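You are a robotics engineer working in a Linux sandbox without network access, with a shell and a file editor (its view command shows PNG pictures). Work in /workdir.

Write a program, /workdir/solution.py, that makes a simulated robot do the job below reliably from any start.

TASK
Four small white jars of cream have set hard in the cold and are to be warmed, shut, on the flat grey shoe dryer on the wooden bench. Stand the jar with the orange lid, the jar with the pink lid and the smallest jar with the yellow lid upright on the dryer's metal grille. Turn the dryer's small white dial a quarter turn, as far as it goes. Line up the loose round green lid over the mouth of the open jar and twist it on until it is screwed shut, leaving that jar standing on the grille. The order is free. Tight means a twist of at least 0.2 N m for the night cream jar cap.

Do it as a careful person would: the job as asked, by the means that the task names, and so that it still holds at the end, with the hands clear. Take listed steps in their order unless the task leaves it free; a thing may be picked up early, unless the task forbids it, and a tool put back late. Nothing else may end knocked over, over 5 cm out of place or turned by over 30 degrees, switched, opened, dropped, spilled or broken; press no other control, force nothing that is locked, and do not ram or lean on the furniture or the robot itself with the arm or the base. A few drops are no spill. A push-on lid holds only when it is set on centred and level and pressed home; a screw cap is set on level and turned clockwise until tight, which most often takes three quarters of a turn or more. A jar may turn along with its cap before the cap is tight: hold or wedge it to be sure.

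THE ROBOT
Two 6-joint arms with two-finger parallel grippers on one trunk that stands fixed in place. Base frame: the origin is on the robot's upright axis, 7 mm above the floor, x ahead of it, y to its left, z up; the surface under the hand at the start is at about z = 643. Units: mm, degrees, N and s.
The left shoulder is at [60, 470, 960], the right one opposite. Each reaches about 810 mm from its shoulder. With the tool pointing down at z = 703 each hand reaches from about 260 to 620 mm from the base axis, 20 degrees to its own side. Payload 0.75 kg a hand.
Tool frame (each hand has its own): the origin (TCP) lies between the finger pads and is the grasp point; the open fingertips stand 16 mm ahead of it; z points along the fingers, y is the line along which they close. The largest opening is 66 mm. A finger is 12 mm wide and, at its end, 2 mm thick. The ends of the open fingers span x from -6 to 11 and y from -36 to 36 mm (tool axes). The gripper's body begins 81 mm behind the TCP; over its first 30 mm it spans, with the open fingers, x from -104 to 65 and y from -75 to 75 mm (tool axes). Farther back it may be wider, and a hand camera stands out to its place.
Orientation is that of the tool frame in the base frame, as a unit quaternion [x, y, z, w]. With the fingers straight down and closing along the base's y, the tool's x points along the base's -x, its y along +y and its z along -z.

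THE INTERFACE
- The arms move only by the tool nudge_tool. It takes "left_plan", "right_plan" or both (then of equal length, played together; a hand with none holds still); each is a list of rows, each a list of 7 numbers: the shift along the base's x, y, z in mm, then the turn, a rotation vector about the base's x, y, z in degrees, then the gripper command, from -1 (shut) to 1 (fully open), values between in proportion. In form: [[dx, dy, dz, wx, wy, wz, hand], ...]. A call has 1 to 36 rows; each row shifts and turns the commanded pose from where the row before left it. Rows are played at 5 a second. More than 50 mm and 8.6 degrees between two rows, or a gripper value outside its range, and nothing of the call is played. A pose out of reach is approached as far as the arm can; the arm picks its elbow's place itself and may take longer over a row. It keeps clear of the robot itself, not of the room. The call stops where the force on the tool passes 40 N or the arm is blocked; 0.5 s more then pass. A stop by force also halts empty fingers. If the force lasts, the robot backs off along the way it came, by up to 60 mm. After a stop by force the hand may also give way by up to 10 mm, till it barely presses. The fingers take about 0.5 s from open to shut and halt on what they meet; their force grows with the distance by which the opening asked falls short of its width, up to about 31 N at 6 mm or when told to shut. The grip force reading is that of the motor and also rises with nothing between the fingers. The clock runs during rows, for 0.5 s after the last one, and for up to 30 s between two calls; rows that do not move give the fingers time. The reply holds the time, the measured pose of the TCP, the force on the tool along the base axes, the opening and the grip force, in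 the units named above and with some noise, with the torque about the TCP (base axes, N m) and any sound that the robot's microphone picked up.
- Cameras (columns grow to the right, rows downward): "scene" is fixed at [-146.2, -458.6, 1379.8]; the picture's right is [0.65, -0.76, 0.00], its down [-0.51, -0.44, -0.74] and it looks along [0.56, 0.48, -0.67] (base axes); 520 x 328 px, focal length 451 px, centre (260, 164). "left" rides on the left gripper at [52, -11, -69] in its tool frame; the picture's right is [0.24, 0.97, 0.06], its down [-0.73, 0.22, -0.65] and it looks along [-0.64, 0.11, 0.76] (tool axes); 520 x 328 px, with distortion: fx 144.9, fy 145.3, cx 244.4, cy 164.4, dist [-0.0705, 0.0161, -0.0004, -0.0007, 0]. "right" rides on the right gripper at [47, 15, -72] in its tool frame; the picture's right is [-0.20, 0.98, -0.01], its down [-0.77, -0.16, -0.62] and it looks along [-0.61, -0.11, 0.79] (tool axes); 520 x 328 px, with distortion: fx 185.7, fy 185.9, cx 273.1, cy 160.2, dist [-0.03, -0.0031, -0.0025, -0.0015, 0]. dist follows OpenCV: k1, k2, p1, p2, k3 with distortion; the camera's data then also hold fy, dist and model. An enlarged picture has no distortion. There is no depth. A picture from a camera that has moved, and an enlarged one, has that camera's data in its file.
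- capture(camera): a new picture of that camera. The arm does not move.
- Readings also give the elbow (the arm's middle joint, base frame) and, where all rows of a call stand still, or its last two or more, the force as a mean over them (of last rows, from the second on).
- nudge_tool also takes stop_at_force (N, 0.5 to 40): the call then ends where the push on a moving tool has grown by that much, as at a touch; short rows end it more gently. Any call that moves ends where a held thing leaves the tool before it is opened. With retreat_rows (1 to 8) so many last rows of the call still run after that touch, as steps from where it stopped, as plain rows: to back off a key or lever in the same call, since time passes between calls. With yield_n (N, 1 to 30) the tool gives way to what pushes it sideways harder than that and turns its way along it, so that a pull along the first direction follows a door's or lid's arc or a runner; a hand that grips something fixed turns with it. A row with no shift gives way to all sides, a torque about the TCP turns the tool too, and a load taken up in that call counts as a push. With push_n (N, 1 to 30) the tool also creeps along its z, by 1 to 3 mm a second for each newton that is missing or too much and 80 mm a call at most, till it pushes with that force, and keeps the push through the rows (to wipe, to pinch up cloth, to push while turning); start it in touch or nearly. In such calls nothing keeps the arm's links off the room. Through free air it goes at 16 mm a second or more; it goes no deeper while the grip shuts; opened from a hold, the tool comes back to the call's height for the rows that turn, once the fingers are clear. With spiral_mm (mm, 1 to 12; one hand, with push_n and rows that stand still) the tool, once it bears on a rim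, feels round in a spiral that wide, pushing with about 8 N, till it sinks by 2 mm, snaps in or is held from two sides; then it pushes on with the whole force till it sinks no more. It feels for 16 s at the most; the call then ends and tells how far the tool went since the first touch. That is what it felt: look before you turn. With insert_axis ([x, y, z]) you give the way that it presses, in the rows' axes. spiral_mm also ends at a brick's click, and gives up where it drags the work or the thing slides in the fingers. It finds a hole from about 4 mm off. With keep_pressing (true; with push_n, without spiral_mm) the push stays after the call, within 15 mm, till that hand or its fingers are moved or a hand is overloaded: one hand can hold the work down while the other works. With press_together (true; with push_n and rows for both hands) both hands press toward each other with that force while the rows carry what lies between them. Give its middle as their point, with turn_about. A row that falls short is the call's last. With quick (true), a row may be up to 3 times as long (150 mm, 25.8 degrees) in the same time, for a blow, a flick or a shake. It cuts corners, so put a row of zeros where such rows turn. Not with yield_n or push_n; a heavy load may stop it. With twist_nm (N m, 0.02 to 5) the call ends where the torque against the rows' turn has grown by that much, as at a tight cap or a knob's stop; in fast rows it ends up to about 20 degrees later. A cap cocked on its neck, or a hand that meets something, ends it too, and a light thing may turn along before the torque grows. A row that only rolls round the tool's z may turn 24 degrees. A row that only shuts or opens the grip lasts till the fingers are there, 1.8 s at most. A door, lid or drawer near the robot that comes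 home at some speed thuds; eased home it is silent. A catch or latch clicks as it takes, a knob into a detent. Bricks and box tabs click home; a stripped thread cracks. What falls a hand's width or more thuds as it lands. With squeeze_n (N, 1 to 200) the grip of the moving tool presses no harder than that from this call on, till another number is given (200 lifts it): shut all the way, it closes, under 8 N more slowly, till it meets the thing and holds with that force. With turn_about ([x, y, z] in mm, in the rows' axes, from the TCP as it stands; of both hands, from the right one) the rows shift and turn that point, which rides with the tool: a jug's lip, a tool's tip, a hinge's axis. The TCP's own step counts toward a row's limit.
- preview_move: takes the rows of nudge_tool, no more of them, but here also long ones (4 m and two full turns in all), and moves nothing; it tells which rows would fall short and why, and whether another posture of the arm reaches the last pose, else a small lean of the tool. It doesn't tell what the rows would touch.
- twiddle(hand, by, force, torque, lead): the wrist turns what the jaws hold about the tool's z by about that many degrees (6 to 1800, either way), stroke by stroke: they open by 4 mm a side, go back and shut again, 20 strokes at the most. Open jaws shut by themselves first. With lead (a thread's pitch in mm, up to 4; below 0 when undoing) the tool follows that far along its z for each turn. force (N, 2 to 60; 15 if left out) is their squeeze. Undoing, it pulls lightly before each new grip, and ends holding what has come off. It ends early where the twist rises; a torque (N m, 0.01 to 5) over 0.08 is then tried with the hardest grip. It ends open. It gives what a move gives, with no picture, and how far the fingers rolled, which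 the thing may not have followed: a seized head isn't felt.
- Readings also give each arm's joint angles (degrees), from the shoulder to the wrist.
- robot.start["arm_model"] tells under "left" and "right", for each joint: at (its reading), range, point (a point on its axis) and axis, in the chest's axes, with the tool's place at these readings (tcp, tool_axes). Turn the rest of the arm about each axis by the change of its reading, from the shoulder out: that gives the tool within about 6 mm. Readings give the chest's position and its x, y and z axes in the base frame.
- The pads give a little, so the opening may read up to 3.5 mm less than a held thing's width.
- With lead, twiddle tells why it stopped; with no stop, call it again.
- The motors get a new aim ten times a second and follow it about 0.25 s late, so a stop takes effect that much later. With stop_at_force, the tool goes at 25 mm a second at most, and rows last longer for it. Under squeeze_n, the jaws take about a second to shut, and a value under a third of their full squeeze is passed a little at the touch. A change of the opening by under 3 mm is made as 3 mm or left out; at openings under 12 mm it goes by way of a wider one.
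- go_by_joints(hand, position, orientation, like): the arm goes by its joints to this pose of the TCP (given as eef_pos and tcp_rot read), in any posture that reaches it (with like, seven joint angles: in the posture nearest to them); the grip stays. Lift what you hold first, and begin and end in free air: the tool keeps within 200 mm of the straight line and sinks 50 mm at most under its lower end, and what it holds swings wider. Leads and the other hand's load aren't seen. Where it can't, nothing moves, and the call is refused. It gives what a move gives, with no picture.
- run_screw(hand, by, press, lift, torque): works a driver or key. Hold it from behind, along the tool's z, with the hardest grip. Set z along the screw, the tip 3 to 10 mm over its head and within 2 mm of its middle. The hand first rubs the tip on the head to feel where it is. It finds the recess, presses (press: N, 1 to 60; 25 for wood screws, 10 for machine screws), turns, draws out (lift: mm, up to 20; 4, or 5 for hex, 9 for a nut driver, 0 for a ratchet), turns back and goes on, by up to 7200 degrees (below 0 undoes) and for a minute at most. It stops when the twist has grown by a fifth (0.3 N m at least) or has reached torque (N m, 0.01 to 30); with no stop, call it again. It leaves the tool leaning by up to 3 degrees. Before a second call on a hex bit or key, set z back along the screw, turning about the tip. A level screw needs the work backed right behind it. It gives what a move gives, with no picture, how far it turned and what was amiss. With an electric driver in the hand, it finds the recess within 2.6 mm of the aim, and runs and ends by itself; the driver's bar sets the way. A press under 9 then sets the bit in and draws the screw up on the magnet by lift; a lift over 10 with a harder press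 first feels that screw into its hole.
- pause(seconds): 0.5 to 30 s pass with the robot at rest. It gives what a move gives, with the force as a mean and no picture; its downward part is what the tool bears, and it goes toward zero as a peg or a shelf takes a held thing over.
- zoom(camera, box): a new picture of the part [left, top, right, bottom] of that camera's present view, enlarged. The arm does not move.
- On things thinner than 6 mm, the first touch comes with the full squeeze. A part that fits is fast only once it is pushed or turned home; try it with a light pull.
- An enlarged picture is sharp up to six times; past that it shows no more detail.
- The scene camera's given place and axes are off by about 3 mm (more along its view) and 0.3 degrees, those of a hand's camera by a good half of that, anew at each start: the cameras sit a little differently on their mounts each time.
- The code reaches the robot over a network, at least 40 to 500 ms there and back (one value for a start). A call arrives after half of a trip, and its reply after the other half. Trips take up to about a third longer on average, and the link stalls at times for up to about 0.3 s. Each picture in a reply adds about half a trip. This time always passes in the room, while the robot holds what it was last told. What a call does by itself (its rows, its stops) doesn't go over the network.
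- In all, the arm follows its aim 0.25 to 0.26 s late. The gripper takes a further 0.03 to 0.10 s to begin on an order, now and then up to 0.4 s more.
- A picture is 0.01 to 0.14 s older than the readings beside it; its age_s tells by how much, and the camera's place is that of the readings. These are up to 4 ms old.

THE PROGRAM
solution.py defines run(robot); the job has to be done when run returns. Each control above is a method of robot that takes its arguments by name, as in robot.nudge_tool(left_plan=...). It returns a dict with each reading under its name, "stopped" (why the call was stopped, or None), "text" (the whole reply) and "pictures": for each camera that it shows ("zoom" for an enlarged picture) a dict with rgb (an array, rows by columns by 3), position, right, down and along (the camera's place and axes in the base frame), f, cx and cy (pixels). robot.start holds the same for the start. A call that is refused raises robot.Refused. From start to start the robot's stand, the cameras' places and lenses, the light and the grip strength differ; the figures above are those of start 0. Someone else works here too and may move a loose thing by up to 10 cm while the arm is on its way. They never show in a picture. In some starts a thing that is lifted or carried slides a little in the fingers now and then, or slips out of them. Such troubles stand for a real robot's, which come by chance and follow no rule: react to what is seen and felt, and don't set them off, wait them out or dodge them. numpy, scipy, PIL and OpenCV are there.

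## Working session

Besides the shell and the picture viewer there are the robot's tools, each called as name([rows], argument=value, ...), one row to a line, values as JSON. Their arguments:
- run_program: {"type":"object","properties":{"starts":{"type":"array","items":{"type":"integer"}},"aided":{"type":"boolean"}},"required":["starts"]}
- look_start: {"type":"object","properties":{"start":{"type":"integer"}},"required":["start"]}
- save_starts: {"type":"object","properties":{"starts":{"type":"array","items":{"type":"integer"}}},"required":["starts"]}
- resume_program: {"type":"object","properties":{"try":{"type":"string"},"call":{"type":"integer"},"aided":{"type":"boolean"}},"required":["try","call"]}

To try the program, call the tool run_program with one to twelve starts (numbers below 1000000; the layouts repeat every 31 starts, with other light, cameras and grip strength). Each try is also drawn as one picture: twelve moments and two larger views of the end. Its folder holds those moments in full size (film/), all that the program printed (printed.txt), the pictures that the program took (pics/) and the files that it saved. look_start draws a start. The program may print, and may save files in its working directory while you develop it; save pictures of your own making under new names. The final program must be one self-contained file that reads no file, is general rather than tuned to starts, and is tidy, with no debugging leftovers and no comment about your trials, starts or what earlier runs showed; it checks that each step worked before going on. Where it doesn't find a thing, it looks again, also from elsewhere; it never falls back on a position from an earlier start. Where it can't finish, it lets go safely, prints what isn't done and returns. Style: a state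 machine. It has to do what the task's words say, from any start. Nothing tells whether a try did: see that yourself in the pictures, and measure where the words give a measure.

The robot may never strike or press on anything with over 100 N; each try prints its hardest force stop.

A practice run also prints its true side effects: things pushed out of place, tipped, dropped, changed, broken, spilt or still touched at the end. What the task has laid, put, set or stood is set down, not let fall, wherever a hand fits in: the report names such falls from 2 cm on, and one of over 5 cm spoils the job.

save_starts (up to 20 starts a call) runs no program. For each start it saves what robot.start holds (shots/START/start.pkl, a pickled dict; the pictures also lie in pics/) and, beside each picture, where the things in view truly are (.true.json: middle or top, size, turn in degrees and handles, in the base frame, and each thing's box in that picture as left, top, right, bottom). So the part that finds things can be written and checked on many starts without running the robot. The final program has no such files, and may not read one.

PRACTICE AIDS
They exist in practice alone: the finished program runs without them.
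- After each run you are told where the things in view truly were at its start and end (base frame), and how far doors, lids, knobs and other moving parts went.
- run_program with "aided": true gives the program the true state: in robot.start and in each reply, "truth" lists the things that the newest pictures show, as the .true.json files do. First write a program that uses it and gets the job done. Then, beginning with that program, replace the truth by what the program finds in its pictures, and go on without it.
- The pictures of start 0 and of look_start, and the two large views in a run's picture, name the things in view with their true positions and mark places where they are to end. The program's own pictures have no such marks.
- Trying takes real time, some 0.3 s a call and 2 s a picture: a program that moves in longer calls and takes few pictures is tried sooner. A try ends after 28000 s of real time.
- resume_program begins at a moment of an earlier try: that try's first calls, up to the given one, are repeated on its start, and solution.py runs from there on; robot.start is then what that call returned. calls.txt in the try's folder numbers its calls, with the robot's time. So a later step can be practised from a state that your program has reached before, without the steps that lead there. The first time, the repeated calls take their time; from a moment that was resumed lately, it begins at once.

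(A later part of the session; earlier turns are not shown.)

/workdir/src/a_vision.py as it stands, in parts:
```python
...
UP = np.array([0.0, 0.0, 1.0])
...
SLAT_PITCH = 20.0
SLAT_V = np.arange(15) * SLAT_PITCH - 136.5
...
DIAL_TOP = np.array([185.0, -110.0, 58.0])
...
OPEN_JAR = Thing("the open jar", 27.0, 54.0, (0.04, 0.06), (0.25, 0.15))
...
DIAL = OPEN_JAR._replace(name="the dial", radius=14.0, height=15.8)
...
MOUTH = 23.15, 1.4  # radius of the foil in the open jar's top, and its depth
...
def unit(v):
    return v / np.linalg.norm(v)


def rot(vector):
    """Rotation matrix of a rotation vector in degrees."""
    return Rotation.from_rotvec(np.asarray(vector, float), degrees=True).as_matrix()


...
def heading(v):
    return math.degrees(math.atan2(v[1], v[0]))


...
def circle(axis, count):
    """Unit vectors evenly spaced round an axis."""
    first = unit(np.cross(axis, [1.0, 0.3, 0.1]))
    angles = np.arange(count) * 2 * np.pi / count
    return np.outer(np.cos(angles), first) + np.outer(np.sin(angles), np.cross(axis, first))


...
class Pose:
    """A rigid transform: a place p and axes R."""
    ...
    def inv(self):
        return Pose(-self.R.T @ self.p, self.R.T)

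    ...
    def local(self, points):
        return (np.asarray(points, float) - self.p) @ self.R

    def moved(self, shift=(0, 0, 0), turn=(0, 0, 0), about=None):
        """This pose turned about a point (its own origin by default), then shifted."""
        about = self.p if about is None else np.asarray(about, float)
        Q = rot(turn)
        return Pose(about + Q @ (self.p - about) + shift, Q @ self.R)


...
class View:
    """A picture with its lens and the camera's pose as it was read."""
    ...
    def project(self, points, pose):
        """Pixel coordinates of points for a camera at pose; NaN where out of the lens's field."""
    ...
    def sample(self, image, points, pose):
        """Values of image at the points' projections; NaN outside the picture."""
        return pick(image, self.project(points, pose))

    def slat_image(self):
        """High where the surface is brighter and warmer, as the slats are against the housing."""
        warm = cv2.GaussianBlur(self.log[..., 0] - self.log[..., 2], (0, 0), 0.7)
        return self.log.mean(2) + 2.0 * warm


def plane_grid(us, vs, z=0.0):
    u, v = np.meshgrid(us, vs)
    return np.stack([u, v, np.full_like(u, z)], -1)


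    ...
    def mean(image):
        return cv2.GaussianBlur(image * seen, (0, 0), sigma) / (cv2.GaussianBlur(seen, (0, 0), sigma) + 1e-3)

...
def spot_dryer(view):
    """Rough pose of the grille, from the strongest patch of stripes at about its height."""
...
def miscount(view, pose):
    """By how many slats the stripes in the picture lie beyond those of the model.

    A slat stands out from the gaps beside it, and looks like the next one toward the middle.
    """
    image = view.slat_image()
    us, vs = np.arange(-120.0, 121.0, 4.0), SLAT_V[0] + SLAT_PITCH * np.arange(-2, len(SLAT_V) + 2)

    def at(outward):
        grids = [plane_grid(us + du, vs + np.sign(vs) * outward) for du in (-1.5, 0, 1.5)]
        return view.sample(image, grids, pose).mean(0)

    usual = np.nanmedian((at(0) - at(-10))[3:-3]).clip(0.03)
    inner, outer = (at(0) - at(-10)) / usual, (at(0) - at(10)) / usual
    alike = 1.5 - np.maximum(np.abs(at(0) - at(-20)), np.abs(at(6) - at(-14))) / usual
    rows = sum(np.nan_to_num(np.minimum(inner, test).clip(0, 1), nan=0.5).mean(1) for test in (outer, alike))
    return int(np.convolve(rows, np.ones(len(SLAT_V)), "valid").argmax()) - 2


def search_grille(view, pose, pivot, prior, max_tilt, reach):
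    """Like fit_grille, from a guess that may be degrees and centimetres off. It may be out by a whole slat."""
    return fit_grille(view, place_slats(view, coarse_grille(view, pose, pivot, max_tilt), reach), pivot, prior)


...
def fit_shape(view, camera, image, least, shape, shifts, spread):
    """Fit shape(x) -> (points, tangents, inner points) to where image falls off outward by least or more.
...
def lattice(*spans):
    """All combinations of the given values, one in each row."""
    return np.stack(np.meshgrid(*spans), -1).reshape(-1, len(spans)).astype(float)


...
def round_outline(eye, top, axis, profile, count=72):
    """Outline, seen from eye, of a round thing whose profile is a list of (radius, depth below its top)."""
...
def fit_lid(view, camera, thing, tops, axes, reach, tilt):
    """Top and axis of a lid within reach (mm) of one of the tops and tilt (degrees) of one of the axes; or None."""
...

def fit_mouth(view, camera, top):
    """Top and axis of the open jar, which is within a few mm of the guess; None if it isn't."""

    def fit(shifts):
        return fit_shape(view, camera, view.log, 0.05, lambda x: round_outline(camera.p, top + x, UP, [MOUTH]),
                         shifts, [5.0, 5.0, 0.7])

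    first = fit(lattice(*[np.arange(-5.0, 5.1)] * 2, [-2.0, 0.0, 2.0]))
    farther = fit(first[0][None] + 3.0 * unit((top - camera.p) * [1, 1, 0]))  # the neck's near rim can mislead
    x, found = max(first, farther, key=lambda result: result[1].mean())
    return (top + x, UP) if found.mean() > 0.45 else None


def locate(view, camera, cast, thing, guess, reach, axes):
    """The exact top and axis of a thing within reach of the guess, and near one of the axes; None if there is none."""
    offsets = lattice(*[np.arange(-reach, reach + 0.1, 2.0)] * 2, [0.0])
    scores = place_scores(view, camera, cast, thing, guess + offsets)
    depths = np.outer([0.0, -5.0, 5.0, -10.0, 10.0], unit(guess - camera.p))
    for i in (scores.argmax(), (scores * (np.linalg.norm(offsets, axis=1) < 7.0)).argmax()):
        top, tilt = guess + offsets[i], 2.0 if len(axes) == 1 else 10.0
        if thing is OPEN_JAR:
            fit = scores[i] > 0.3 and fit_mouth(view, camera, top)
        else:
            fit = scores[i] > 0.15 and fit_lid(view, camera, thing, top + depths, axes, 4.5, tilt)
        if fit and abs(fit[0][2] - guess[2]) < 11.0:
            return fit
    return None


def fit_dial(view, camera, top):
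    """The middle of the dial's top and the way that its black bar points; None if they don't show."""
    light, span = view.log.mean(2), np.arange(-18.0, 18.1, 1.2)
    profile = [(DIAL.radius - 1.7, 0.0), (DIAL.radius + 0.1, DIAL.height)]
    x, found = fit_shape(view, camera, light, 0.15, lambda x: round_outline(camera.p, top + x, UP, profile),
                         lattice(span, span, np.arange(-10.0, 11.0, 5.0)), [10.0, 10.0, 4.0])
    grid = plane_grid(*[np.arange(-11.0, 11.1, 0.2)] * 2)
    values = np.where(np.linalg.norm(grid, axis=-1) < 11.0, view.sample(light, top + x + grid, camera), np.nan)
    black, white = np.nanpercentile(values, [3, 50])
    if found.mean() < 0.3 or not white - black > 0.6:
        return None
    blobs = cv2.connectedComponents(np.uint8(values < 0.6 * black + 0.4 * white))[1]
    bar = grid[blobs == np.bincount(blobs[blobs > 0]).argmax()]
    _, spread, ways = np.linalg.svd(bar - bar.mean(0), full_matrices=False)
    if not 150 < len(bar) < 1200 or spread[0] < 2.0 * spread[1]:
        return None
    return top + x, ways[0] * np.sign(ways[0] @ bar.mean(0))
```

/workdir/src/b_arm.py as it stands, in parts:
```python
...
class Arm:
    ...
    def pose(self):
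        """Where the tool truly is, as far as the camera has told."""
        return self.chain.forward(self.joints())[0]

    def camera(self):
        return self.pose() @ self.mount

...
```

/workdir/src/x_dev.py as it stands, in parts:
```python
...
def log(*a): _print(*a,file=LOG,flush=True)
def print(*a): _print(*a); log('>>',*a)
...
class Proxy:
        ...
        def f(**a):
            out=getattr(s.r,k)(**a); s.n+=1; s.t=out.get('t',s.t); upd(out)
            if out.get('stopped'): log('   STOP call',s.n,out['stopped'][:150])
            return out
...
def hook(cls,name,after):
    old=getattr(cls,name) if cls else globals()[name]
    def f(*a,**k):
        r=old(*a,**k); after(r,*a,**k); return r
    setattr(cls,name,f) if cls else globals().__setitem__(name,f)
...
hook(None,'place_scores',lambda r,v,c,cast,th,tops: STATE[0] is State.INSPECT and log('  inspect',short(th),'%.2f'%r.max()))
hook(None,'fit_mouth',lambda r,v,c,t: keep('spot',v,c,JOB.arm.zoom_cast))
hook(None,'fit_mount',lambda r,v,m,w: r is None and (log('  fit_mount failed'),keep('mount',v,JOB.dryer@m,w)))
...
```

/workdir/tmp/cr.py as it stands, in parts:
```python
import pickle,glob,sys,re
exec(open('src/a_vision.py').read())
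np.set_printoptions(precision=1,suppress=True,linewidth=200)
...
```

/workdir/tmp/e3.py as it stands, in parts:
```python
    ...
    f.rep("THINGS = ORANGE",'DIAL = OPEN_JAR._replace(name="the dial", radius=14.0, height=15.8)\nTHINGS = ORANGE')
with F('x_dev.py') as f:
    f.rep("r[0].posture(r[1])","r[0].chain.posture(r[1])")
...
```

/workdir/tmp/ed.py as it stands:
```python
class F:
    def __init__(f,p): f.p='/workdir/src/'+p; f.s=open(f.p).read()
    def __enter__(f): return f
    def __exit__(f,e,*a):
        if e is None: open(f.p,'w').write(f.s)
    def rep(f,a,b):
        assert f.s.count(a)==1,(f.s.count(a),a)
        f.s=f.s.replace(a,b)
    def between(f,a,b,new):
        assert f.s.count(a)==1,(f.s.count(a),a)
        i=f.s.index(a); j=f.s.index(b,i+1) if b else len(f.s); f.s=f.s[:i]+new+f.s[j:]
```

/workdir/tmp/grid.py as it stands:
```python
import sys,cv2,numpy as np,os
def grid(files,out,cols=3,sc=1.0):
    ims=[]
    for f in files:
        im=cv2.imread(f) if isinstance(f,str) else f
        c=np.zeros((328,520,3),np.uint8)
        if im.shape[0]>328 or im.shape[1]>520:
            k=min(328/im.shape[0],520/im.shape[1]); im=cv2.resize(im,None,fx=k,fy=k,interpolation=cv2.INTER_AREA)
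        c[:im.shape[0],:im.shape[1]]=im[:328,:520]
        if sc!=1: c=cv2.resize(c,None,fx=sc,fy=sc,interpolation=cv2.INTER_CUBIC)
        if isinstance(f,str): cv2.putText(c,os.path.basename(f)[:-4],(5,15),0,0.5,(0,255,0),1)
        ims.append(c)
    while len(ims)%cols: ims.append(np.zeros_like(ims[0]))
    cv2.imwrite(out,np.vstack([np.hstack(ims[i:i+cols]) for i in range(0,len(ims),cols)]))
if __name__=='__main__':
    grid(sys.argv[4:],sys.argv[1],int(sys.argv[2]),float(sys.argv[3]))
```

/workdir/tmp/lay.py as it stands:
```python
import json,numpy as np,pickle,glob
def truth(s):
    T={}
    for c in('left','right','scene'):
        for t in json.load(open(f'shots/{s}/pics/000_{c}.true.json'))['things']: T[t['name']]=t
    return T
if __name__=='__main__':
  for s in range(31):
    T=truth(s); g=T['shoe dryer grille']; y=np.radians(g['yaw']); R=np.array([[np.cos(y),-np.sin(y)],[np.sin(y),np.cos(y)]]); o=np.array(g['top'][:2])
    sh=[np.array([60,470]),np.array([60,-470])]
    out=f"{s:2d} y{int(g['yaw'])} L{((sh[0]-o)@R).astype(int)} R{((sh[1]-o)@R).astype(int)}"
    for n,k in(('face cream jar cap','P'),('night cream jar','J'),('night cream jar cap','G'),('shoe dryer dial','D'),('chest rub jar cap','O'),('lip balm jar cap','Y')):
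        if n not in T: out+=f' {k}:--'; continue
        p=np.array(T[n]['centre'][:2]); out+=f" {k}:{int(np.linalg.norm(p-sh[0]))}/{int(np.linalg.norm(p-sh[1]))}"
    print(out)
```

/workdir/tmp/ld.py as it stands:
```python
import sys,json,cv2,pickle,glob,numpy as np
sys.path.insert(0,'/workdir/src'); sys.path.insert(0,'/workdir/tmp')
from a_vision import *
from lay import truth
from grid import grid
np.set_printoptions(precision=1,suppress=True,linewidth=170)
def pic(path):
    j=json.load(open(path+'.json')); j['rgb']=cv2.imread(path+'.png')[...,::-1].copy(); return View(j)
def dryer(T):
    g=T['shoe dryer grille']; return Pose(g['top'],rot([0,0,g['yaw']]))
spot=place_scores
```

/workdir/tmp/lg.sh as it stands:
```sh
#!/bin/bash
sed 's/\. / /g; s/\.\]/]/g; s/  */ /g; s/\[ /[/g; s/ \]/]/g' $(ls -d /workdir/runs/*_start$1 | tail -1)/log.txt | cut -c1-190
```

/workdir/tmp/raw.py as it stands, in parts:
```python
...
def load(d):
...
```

View /workdir/tmp/g.png

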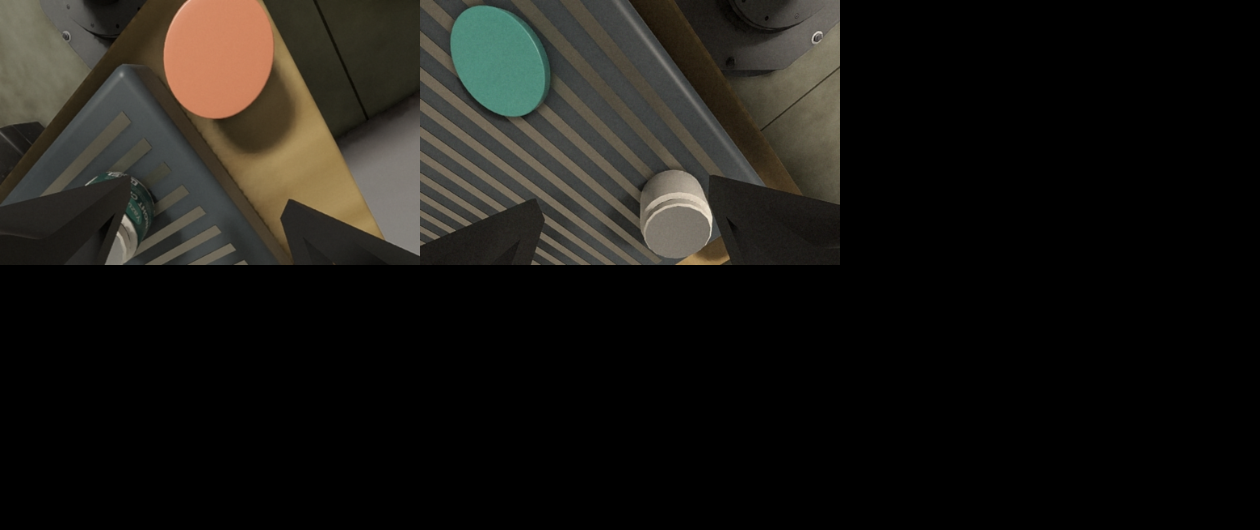

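```bash
cd /workdir; python3 tmp/u6.py 051
```

```text
start152 0.44 [ 2. -2.] 0.82 0.82 [-0.1 -1.  -0.3]
start153 0.52 [-4.  0.] 0.79 0.79 [-1.5 -0.   0.1]
start153 0.48 [-2.  0.] 0.83 0.83 [-1.4 -0.3 -0.1]
start154 0.63 [-2. -2.] 0.4 0.4 0.4 0.4 None
start154 0.61 [-2. -2.] 0.81 0.81 [-1.3 -1.1 -0. ]
start155 0.86 [-2.  0.] 0.79 0.79 [0.  0.2 0.5]
start155 0.84 [0. 2.] 0.76 0.76 [-1.   0.   0.3]
start155 0.80 [0. 0.] 0.74 0.75 [ 0.2 -0.8  0.4]
start155 0.51 [ 0. -2.] 0.81 0.81 [-0.8 -1.3 -0.2]
start156 0.80 [-2.  0.] 0.74 0.74 [ 0.1 -0.3  0.4]
start156 0.79 [ 0. -2.] 0.82 0.82 [ 0.8 -0.9  0.4]
start156 0.49 [0. 0.] 0.79 0.79 [-0.4 -1.8  0. ]
start156 0.81 [2. 2.] 0.78 0.78 [1.7 0.  0.1]
start156 0.80 [2. 0.] 0.92 0.92 [ 0.1 -0.9 -0.3]
start157 0.60 [-2.  0.] 0.76 0.76 [-0.7 -1.3 -0.1]
start157 0.57 [ 2. -2.] 0.78 0.78 [-0.3 -1.3  0. ]
start158 0.46 [-2. -2.] 0.88 0.88 [ 0.4 -1.5  0.3]
start158 0.45 [ 2. -2.] 0.82 0.82 [ 0.4 -1.6  0.1]
start159 0.75 [0. 0.] 0.44 0.75 [ 0.7 -0.6  0.6]
start159 0.76 [ 2. -2.] 0.44 0.76 [ 0.5 -0.7  0.4]
start159 0.75 [0. 0.] 0.47 0.78 [ 0.8 -0.7  0.4]
```

View /workdir/tmp/g.png

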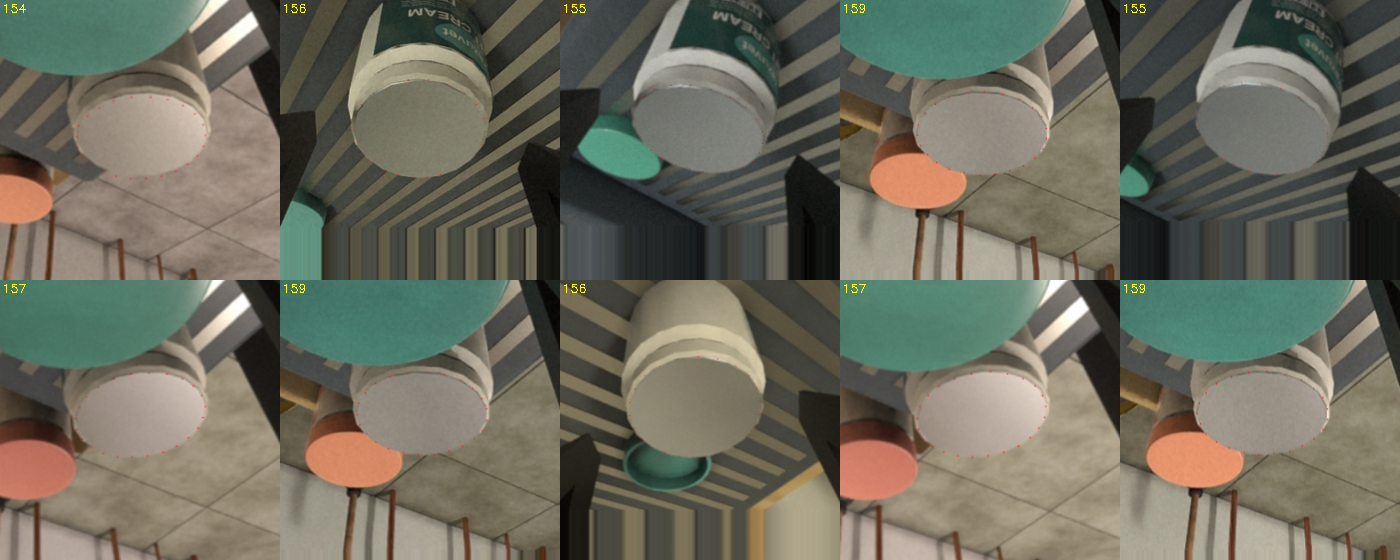

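```bash
cd /workdir/tmp; python3 - <<'E'
from ed import F
with F('a_vision.py') as f:
    f.between('def fit_mouth','def locate','''def fit_mouth(view, camera, top, least):
    """Top and axis of the open jar, a few mm at most from the guess; None if less of its rim than least shows."""

    def fit(shifts):
        return fit_shape(view, camera, view.log, 0.05, lambda x: round_outline(camera.p, top + x, UP, [MOUTH]),
                         shifts, [5.0, 5.0, 0.7])

    first, away = fit(lattice(*[np.arange(-5.0, 5.1)] * 2, [-2.0, 0.0, 2.0])), unit((top - camera.p) * [1, 1, 0])
    farther = [fit(first[0][None] + way * away) for way in (2.0, 3.5, 5.0, 6.5)]  # the thread's ridge can mislead
    x, found = max(first, *farther, key=lambda result: result[1].mean())
    return (top + x, UP) if found.mean() > least else None


''')
    f.between('''        top, tilt = guess + offsets[i]''','''        if fit and abs(fit[0][2]''','''        if scores[i] < 0.15:
            continue
        if thing is OPEN_JAR:
            fit = fit_mouth(view, camera, guess + offsets[i], np.interp(scores[i], [0.15, 0.4], [0.7, 0.5]))
        else:
            fit = fit_lid(view, camera, thing, guess + offsets[i] + depths, axes, 4.5, 2.0 if len(axes) == 1 else 10.0)
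''')
with F('x_dev.py') as f:
    f.rep("hook(None,'fit_mouth',lambda r,v,c,t:","hook(None,'fit_mouth',lambda r,v,c,t,l:")
E
cat > u7.py <<'E'
from ld import *
import a_vision
rng=np.random.default_rng(0)
_fs=fit_shape; FF=[]
def fs(*a):
    r=_fs(*a); FF.append(round(r[1].mean(),2)); return r
a_vision.fit_shape=fs
E=[];Q=[];FP=0;NF=0
for r in sorted(sum([glob.glob(f'/workdir/runs/{g}_*/data.pkl') for g in sys.argv[1:]],[])):
    last=None
    for d in pickle.load(open(r,'rb')):
        if d['tag']=='spot' and (last is None or (last!=d['pic']['position']).any()) and 'night cream jar' in d['truth']:
            last=d['pic']['position']; v=View(d['pic']); T=d['truth']; t=dryer(T).local(T['night cream jar']['centre'])+UP*27
            FF.clear(); fit=locate(v,v.pose,d['more'][0],OPEN_JAR,t+rng.uniform(-1,1,3)*[8,8,1],30,[UP])
            if not fit or np.linalg.norm(fit[0]-t)>2.5: print(r.split('/')[-2],fit and fit[0]-t,max(FF+[0]),'elev %.2f'%unit(v.pose.p-t)[2])
            else: E.append(fit[0]-t); Q.append(max(FF))
            FF.clear(); g=t+rot([0,0,rng.uniform(0,360)])[:,0]*60; fit=locate(v,v.pose,d['more'][0],OPEN_JAR,g,30,[UP]); NF+=1
            if fit and np.linalg.norm(fit[0]-t)>4: FP+=1; print('FALSE',r.split('/')[-2],fit[0]-t,max(FF))
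print(len(E),np.std(E,0),np.percentile(Q,[0,5,25,50])*100,FP,NF)
E
time python3 u7.py 038 039 041 042 047 050 051
```

```text
038_start117 [-4.4  8.8  0.1] 0.76 elev 0.86
038_start117 [-4.2  9.7  0.6] 0.79 elev 0.90
038_start117 [-4.4  9.2  0. ] 0.81 elev 0.85
038_start117 [-6.6  6.  -0.4] 0.76 elev 0.85
038_start117 [-6.2 -0.2  0.5] 0.86 elev 0.82
038_start121 [-0.8 20.2 -0.1] 0.81 elev 0.79
039_start124 None 0 elev 0.53
039_start124 None 0 elev 0.41
039_start124 None 0 elev 0.41
039_start124 None 0 elev 0.45
039_start124 None 0 elev 0.32
039_start124 None 0 elev 0.44
039_start124 None 0 elev 0.55
039_start124 None 0 elev 0.47
039_start124 None 0 elev 0.38
039_start124 None 0 elev 0.40
039_start124 None 0 elev 0.13
039_start124 None 0 elev 0.34
039_start125 None 0 elev 0.43
039_start125 None 0 elev 0.31
039_start125 None 0 elev 0.33
039_start125 None 0 elev 0.31
039_start125 None 0 elev 0.35
039_start125 None 0 elev 0.34
039_start125 None 0 elev 0.32
039_start125 None 0 elev 0.31
039_start126 None 0 elev 0.43
039_start126 None 0 elev 0.31
039_start126 None 0 elev 0.53
039_start126 None 0 elev 0.40
039_start126 None 0 elev 0.49
039_start126 None 0 elev 0.46
039_start126 None 0 elev 0.62
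039_start126 None 0 elev 0.53
039_start126 None 0 elev 0.42
039_start126 None 0 elev 0.94
039_start126 None 0 elev 0.40
039_start127 None 0 elev 0.15
039_start127 None 0 elev 0.37
039_start127 None 0 elev 0.52
039_start127 None 0 elev 0.45
039_start127 None 0 elev 0.46
039_start127 None 0 elev 0.45
039_start127 None 0 elev 0.15
039_start127 None 0 elev 0.40
039_start127 None 0 elev 0.41
039_start127 None 0 elev 0.36
039_start128 None 0.32 elev 0.81
039_start128 None 0 elev 0.83
039_start128 None 0 elev 0.52
039_start128 None 0 elev 0.46
039_start128 None 0 elev 0.44
039_start128 None 0 elev 0.23
039_start128 None 0 elev 0.12
039_start128 None 0 elev 0.29
039_start128 None 0 elev 0.39
039_start128 None 0 elev 0.40
039_start128 None 0 elev 0.87
039_start129 None 0 elev 0.62
039_start129 [-2.3 -1.9 -0.5] 0.76 elev 0.80
039_start129 [-2.5 -2.1 -0.5] 0.72 elev 0.81
039_start129 None 0 elev 0.40
039_start129 [-2.1 -1.9 -0.3] 0.76 elev 0.80
039_start129 None 0 elev 0.57
039_start129 None 0 elev 0.34
041_start126 None 0 elev 0.99
042_start13 [ 1.7 -2.  -0.2] 0.88 elev 0.81
047_start201 [ 2.2 -1.1  0.8] 0.57 elev 0.80
047_start210 [-11.1   0.4  -0.7] 0.81 elev 0.81
050_start140 [  0.2 -40.5   0.8] 0.79 elev 0.85
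050_start140 None 0.18 elev 0.74
050_start140 [  0.3 -41.2  -0.2] 0.81 elev 0.83
050_start140 [  0.5 -40.    0.7] 0.76 elev 0.73
050_start140 [ -0.4 -41.2   0.8] 0.81 elev 0.78
050_start140 [ -0.  -40.6   0.6] 0.74 elev 0.72
050_start146 [-3.4  2.5 -0.3] 0.71 elev 0.79
182 [0.7 0.7 0.5] [58.  68.1 75.  78. ] 0 258
real	1m7.576s
user	1m5.655s
sys	0m0.908s
```

```bash
cd /workdir; bash tmp/lg.sh 140 | head -24; python3 - <<'E'
import glob,re,numpy as np
np.set_printoptions(precision=1,suppress=True,linewidth=170)
num=lambda s:[float(x) for x in re.findall(r'-?\d+\.?\d*',s)]
for f in sorted(glob.glob('/workdir/runs/0[345]*/log.txt')):
    if f.split('/')[-2]<'037': continue
    E=np.array([num(l.split('err')[1])[:3] for l in open(f) if 'measure' in l and 'err [' in l])
    if len(E) and (np.abs(E[:,:2])>8).any(1).sum()>=2: print(f.split('/')[-2],len(E),'u',E[np.abs(E[:,0])>8,0].round()[:8],'v',E[np.abs(E[:,1])>8,1].round()[:8])
E
```

```text
== SURVEY call 0 t 0 cpu 1
 noted orange[315 -180]e44 yellow[312 -69]e41 pink[-189 -147]e40 green[93 -135]e40 open[-78 -135]e40
== FREE_LID call 8 t 6.3 cpu 2
== BRING_NEAR call 8 t 6.3 cpu 2
 plan right [24 -55 110] lean 0 q [-15 44 69 -0 67 -0] gap 78.0
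 agree 0.01 [-11.5 10.1 -1.7]
 agree 0.55 [1.6 -5 -1.7]
 agree -1.28 [14.8 -20 -1.7]
 correct [1.6 -5 -1.7] [5.1 -3 -3.7]
 plan right [-81 -133 70] lean 0 q [1 52 63 -6 68 -0] gap 54.0
 correct [-1.7 -0.2 -5.7] [-0.1 0.9 0.1]
 measure open [-79.6 -135.4 55] err [0.3 -40.5 1]
 measure open [-79.2 -135.2 54.9] err [0.6 -40.3 0.9]
 plan right [-82 -133 37] lean 0 q [2 54 63 -6 64 -1] gap 21.0
 correct [-0.1 0.1 0.1] [0 -0.2 0]
 measure open [-79.4 -136.3 54.7] err [0.4 -41.4 0.7]
 measure open [-79.3 -134.9 54.5] err [0.5 -40 0.5]
 shut 53.0 grip 26.9
 load [4.8 0 -18.7] [-0.3 -0 -57] w 53.0 z 65.8 err [0.6 -40.5 0.8]
 plan right [-43 -103 45] lean 0 q [-3 52 67 -6 63 -1] gap 29.0
 correct [-0.7 1.1 -0.3] [0.1 0.2 -0]
 load [4.8 0 -18.7] [-0.3 -0 -57] w 53.0 z 87.9 err [-0 -41.5 0.9]
 MOVED night cream jar [-44 -103 61] to [-54 -96 27] tilt 0 call 43
 measure open [-52.8 -95 54.3] err [-0.5 -41 0.3]
038_start114 25 u [-13.  -9.] v [13. 13. 12.]
038_start117 27 u [ -9.  -9. -10. -11. -11. -11. -10. -10.] v [ 9. 10.  9.]
038_start121 32 u [] v [18. 19. 19. 20. 20. 20. 20. 20.]
047_start210 23 u [-11.  -8.] v []
050_start140 20 u [] v [-40. -40. -41. -40. -41. -42. -41. -42.]
```

```bash
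cd /workdir; ls runs/050_start140/pics | head -14 | grep png; python3 - <<'E'
import sys; sys.path.insert(0,'tmp')
from ld import *
import os
d='runs/050_start140/pics/'
fs=sorted(f[:-4] for f in os.listdir(d) if f.endswith('png'))
v0=pic(d+fs[3]); v=pic(d+fs[4]); D=spot_dryer(v0); T=Pose([598,-598,710],rot([0,0,-139]))
print(T.local(D.p),heading(D.R[:,0]))
fit=search_grille(v,D.inv()@v.pose,np.zeros(3),np.array([30.0, 30.0, 30.0, 0.1, 0.1, 10.0]),0.0,90.0)
print(T.local((v.pose@fit[0].inv()).p),fit[1:],miscount(v,fit[0]))
im=cv2.resize(np.ascontiguousarray(v.rgb[...,::-1]),None,fx=2,fy=2)
for p in v.project(lattice([-130,0,130],SLAT_V,[0]),fit[0]): cv2.circle(im,tuple(int(2*x) for x in p),2,(0,0,255),-1)
cv2.imwrite('tmp/g.png',im)
E
```

```text
000_left.png
000_right.png
000_scene.png
001_scene.png
008_zoom.png
009_zoom.png
014_zoom.png
[  5.7  40.1 -10. ] -138.0
[ 1.4 41.8 -0.4] (np.int64(287), np.int64(14)) 0
```

View /workdir/tmp/g.png

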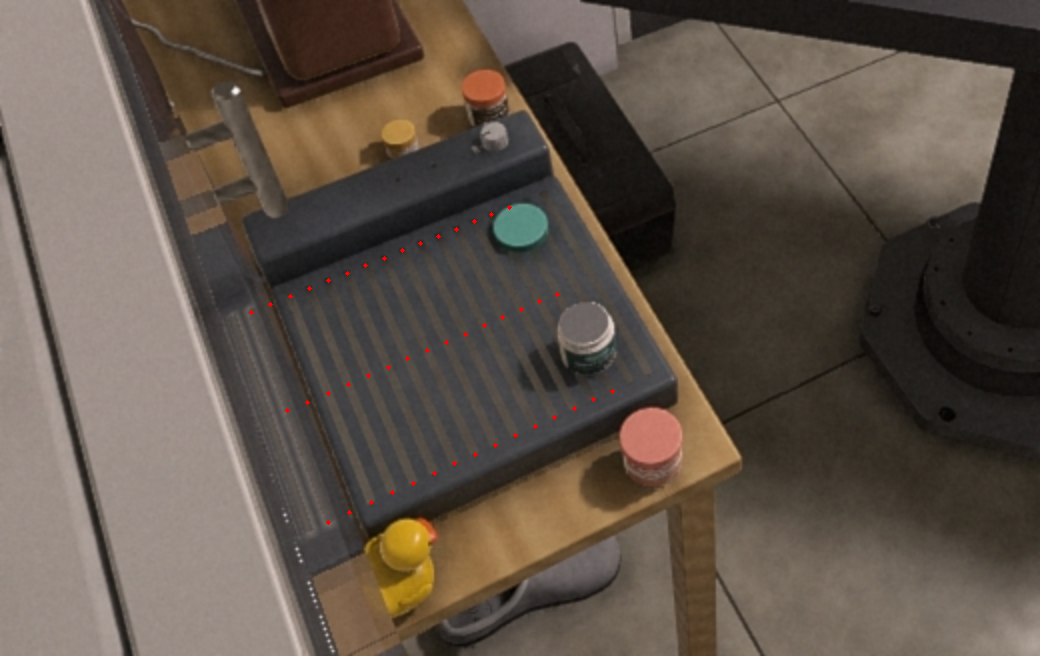

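```bash
cd /workdir; cat tmp/lay.py | head -12; cat > tmp/u8.py <<'E'
from ld import *
import os
L={}
for s in os.listdir('/workdir/shots'):
    try: L.setdefault(int(s)%31,[]).append(dryer(truth(int(s))))
    except Exception as e: pass
print(len(L),max(np.ptp([d.p for d in v],axis=0).max() for v in L.values()))
old=pickle.load(open('/workdir/tmp/surv.pkl','rb')) if os.path.exists('/workdir/tmp/surv.pkl') else {}
out=dict(old); prior=np.array([30.0, 30.0, 30.0, 0.1, 0.1, 10.0])
for r in sorted(glob.glob('/workdir/runs/*'))[::-1]+sorted(glob.glob('/workdir/shots/*')):
    shot='shots' in r; n=int(r.split('/')[-1].split('start')[-1]); key=('s' if shot else 'r')+str(n)
    if key in out or n%31 not in L: continue
    if shot: p0=p1=glob.glob(r+'/pics/*scene.png')[0][:-4]
    else:
        fs=sorted(f[:-4] for f in os.listdir(r+'/pics') if f.endswith('png'))
        if len(fs)<6 or fs[3]!='001_scene' or 'zoom' not in fs[4]: continue
        p0,p1=r+'/pics/'+fs[3],r+'/pics/'+fs[4]
    v=pic(p1); D=spot_dryer(pic(p0)); fit=D and search_grille(v,D.inv()@v.pose,np.zeros(3),prior,0.0,90.0)
    if not fit: print('nofit',key); continue
    e=L[n%31][0].local((v.pose@fit[0].inv()).p); out[key]=(p1,(fit[0].p,fit[0].R),e)
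pickle.dump(out,open('/workdir/tmp/surv.pkl','wb')); print(len(out),[(k,v[2].round()) for k,v in out.items() if np.abs(v[2][:2]).max()>9])
E
time python3 tmp/u8.py
```

```text
import json,numpy as np,pickle,glob
def truth(s):
    T={}
    for c in('left','right','scene'):
        for t in json.load(open(f'shots/{s}/pics/000_{c}.true.json'))['things']: T[t['name']]=t
    return T
if __name__=='__main__':
  for s in range(31):
    T=truth(s); g=T['shoe dryer grille']; y=np.radians(g['yaw']); R=np.array([[np.cos(y),-np.sin(y)],[np.sin(y),np.cos(y)]]); o=np.array(g['top'][:2])
    sh=[np.array([60,470]),np.array([60,-470])]
    out=f"{s:2d} y{int(g['yaw'])} L{((sh[0]-o)@R).astype(int)} R{((sh[1]-o)@R).astype(int)}"
    for n,k in(('face cream jar cap','P'),('night cream jar','J'),('night cream jar cap','G'),('shoe dryer dial','D'),('chest rub jar cap','O'),('lip balm jar cap','Y')):
31 1.0Traceback (most recent call last):
  File "/workdir/tmp/u8.py", line 15, in <module>
    fs=sorted(f[:-4] for f in os.listdir(r+'/pics') if f.endswith('png'))
                              ~~~~~~~~~~^^^^^^^^^^^
FileNotFoundError: [Errno 2] No such file or directory: '/workdir/runs/007_start8/pics'

real	0m21.084s
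user	0m18.183s
sys	0m2.408s
```

```bash
cd /workdir; sed -i "s/if key in out or n%31 not in L: continue/if key in out or not os.path.isdir(r+'\/pics'): continue/" tmp/u8.py; python3 tmp/u8.py | sed 's/array//g; s/  */ /g'; cat > tmp/u9.py <<'E'
from ld import *
S=pickle.load(open('/workdir/tmp/surv.pkl','rb'))
def slat_scores(view, pose,K=3):
    image = view.slat_image()
    us, vs = np.arange(-120.0, 121.0, 4.0), SLAT_V[0] + SLAT_PITCH * np.arange(-K, len(SLAT_V) + K)
    def at(outward):
        grids = [plane_grid(us + du, vs + np.sign(vs) * outward) for du in (-1.5, 0, 1.5)]
        return view.sample(image, grids, pose).mean(0)
    usual = np.nanmedian((at(0) - at(-10))[3:-3]).clip(0.03)
    inner, outer = (at(0) - at(-10)) / usual, (at(0) - at(10)) / usual
    alike = 1.5 - np.maximum(np.abs(at(0) - at(-20)), np.abs(at(6) - at(-14))) / usual
    rows = sum(np.nan_to_num(np.minimum(inner, test).clip(0, 1), nan=0.5).mean(1) for test in (outer, alike))
    return np.convolve(rows, np.ones(len(SLAT_V)), "valid")
def dial_score(view, pose):
    light, around = view.log[..., 2], circle(UP, 16)
    tops = DIAL_TOP + lattice(*[[-4.0, 0.0, 4.0]] * 2, [0.0])
    outline = round_outline(pose.p, DIAL_TOP, UP, [(DIAL.radius + 3.0, 0.0), (DIAL.radius + 5.0, DIAL.height)], 16)[0]-DIAL_TOP
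    face = np.median(view.sample(light, tops[:, None] + 8.0 * around, pose), 1)
    rim = view.sample(light, tops[:, None] + outline, pose)
    return np.nan_to_num(np.tanh((face[:, None] - rim) / 0.4)).mean(1).max()
R=[]
for k,(p,c,e) in S.items():
    v=pic(p); n=round(e[1]/20); c=Pose(*c).moved([0,20*n,0])
    a=slat_scores(v,c); b=np.array([dial_score(v,c.moved([0,-20*i,0])) for i in range(-3,4)]); R.append((k,a,b))
pickle.dump(R,open('/workdir/tmp/u9.pkl','wb'))
mg=lambda x:x[3]-np.delete(x,3).max()
for name,f in (('slats',lambda a,b:a),('dial',lambda a,b:b),('both2',lambda a,b:a+2*b),('both3clip',lambda a,b:a+4*b.clip(.4))):
    M=sorted((mg(f(a,b)),k) for k,a,b in R); print(name,len(M),'median %.2f'%M[len(M)//2][0],' '.join('%s:%.2f'%(k,m) for m,k in M[:14]))
print(np.percentile([b[3] for k,a,b in R],[0,5,10,25,50])*100,np.percentile([np.delete(b,3).max() for k,a,b in R],[25,50,75,95,100])*100)
E
python3 tmp/u9.py
```

```text
31 1.0
182 [('r147', ([-0., 28., 1.])), ('r140', ([ 1., 42., -0.])), ('r206', ([ 2., 25., -1.])), ('r121', ([ -2., -13., -1.])), ('r104', ([ -0., -18., 0.])), ('r102', ([-0., 23., 4.])), ('r24', ([ -4., -23., 3.])), ('r21', ([ 3., -23., -2.])), ('r45', ([ -1., -24., 6.])), ('r38', ([-4., 19., 0.])), ('r35', ([-0., 9., -4.])), ('s14', ([ -1., -20., 7.])), ('s23', ([-3., 22., 7.])), ('s25', ([ 4., 23., 8.])), ('s27', ([-2., 21., -1.])), ('s28', ([ -0., -13., 7.])), ('s29', ([ -0., -19., 1.])), ('s30', ([ 1., -22., 6.])), ('s32', ([ 3., 24., -2.])), ('s507', ([ 0., -23., 0.])), ('s6', ([-6., 19., -1.])), ('s9', ([ 1., 14., 1.])), ('s90520', ([ 0., 27., 6.])), ('s90521', ([-3., 20., -2.])), ('s90526', ([ 0., 25., 4.]))]
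slats 182 median 1.12 r121:-1.60 r140:-1.00 s29:-0.38 s2:-0.36 r2:-0.01 s32:0.06 s0:0.07 r128:0.11 r207:0.13 r0:0.17 r150:0.18 s30:0.22 r145:0.22 r21:0.25
dial 182 median 0.49 r121:-0.53 r45:-0.02 s13:0.21 r18:0.30 s29:0.30 r137:0.33 s513:0.33 s90533:0.33 s15:0.34 s39:0.34 s26:0.34 r29:0.35 s18:0.35 s1:0.35
both2 182 median 2.45 r121:-2.67 s29:0.23 s2:0.37 r140:0.58 s0:0.77 r2:0.86 r0:0.88 r207:0.95 r150:0.95 s513:0.95 r21:1.01 r128:1.01 s15:1.02 s1:1.02
both3clip 182 median 3.33 r121:-3.74 r45:0.54 s29:0.84 s2:1.11 r140:1.30 s0:1.48 r0:1.60 s513:1.61 s15:1.70 s1:1.72 r150:1.72 r2:1.72 r207:1.76 r21:1.76
[31.3 96.9 97.6 98.4 98.5] [40.1 49.9 58.3 63.9 98.8]
```

```bash
cd /workdir/tmp; python3 - <<'E'
from ed import F
with F('a_vision.py') as f:
    f.rep('''    A slat stands out from the gaps beside it, and looks like the next one toward the middle.
''','''    A slat stands out from the gaps beside it, and looks like the next one toward the middle.
    The right count also puts the dial in its place.
''')
    f.rep("np.arange(-2, len(SLAT_V) + 2)","np.arange(-3, len(SLAT_V) + 3)")
    f.rep("[3:-3]).clip(0.03)","[4:-4]).clip(0.03)")
    f.rep('''    return int(np.convolve(rows, np.ones(len(SLAT_V)), "valid").argmax()) - 2
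''','''    dials = [dial_score(view, pose.moved([0.0, -SLAT_PITCH * slats, 0.0])) for slats in range(-3, 4)]
    return int(np.argmax(np.convolve(rows, np.ones(len(SLAT_V)), "valid") + 3.0 * np.array(dials))) - 3
''')
    f.rep('''def fit_dial(''','''def dial_score(view, camera):
    """From 0 to 1: how clearly the white dial shows on the console, for a camera placed in the dryer's frame."""
    light, shifts = view.log[..., 2], lattice(*[[-4.0, 0.0, 4.0]] * 2, [0.0])[:, None]
    around = round_outline(camera.p, DIAL_TOP, UP, [(DIAL.radius + 3.0, 0.0), (DIAL.radius + 5.0, DIAL.height)], 16)[0]
    face = np.median(view.sample(light, DIAL_TOP + 8.0 * circle(UP, 16) + shifts, camera), 1, keepdims=True)
    contrast = np.nan_to_num(np.tanh((face - view.sample(light, around + shifts, camera)) / 0.4))
    return np.interp(contrast.mean(1).max(), [0.6, 0.95], [0.0, 1.0])


def fit_dial(''')
E
cd ..; cat > tmp/u10.py <<'E'
from ld import *
S=pickle.load(open('/workdir/tmp/surv.pkl','rb'))
print([(k,e.round(),m) for k,(p,c,e) in S.items() if abs(e[1]-20*(m:=miscount(pic(p),Pose(*c))))>9])
M=[]
for r in sorted(glob.glob('/workdir/runs/0[45]*/data.pkl')):
    G={}
    for d in pickle.load(open(r,'rb')):
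        if d['tag']=='calib': v=View(d['pic']); G.setdefault(v.rgb.tobytes()[:3000],[]).append((round(d['more'][0],2),round(dial_score(v,v.pose),2)))
    for g in G.values():
        g=sorted(g)[::-1]+[(-1.5,0)]; M.append((round(g[0][0]-g[1][0],2),r.split('/')[-2],np.array(g[:2]).ravel()*100))
M.sort(key=lambda m:m[0]); print(len(M),np.mean([m[2][1]>50 for m in M]),np.mean([m[2][3]>30 for m in M]))
for m in M[:10]: print(*m)
E
python3 tmp/u10.py
```

```text
[('r147', array([-0., 28.,  1.]), -1), ('r140', array([ 1., 42., -0.]), -2), ('r206', array([ 2., 25., -1.]), -1), ('r121', array([ -2., -13.,  -1.]), 0), ('r104', array([ -0., -18.,   0.]), 1), ('r102', array([-0., 23.,  4.]), -1), ('r24', array([ -4., -23.,   3.]), 1), ('r21', array([  3., -23.,  -2.]), 1), ('r45', array([ -1., -24.,   6.]), 1), ('r38', array([-4., 19.,  0.]), -1), ('r35', array([-0.,  9., -4.]), 0), ('s14', array([ -1., -20.,   7.]), 1), ('s23', array([-3., 22.,  7.]), -1), ('s25', array([ 4., 23.,  8.]), -1), ('s27', array([-2., 21., -1.]), -1), ('s28', array([ -0., -13.,   7.]), 1), ('s29', array([ -0., -19.,   1.]), 1), ('s30', array([  1., -22.,   6.]), 1), ('s32', array([ 3., 24., -2.]), -1), ('s507', array([  0., -23.,   0.]), 1), ('s6', array([-6., 19., -1.]), -1), ('s9', array([ 1., 14.,  1.]), -1), ('s90520', array([ 0., 27.,  6.]), -1), ('s90521', array([-3., 20., -2.]), -1), ('s90526', array([ 0., 25.,  4.]), -1)]
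55 0.03636363636363636 0.01818181818181818
0.27 041_start124 [-31. 100. -58.  18.]
0.35 042_start121 [ 15.   0. -20.   0.]
0.54 050_start140 [55.  0.  1.  0.]
0.61 051_start155 [ 30.   0. -31.   0.]
0.64 051_start155 [-19.   0. -83.   0.]
0.66 047_start201 [ -6.   0. -72.   0.]
0.66 051_start159 [-11.   0. -77.   0.]
0.74 051_start159 [ -2.   0. -76.   0.]
0.75 041_start127 [ 48.   0. -27.   0.]
0.77 050_start151 [ 45.   0. -32.   0.]
```

```bash
cd /workdir && bash tmp/mk.sh && wc -l src/*.py solution.py && awk 'length>120' src/[abc]*.py | head; cat tmp/mk.sh; cat tmp/sm.sh
```

```text
   673 src/a_vision.py
   348 src/b_arm.py
   969 src/c_job.py
   102 src/x_dev.py
  2092 solution.py
  4184 total
#!/bin/bash
cd /workdir; cat src/a_vision.py src/b_arm.py src/c_job.py > solution.py
[ "$1" != final ] && cat src/x_dev.py $1 >> solution.py
python3 -m py_compile solution.py
#!/bin/bash
# anomalies of a run
for d in /workdir/runs/$1_*; do h=$(grep 'hook miss' $d/log.txt | tail -1 | grep -o 'rel [0-9]*' | cut -c5-); echo "# $(basename $d) travel $(grep 'turned\|stroke ' $d/log.txt | grep -o 'rel [0-9]*' | cut -c5- | awk -v h=$h '{printf "%d ",($1-h+360)%360}') insp $(grep '  inspect' $d/log.txt | awk '{printf "%s ",$3}')"; grep "weak\|FAILED\|failed\|MOVED\|STOP\|^>>" $d/log.txt | grep -v "lid takes\|dial stands at 9\|dial stands at 89\|stroke ends" | tr -s ' ' | cut -c1-${2:-130} | head -${3:-8}; done
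```

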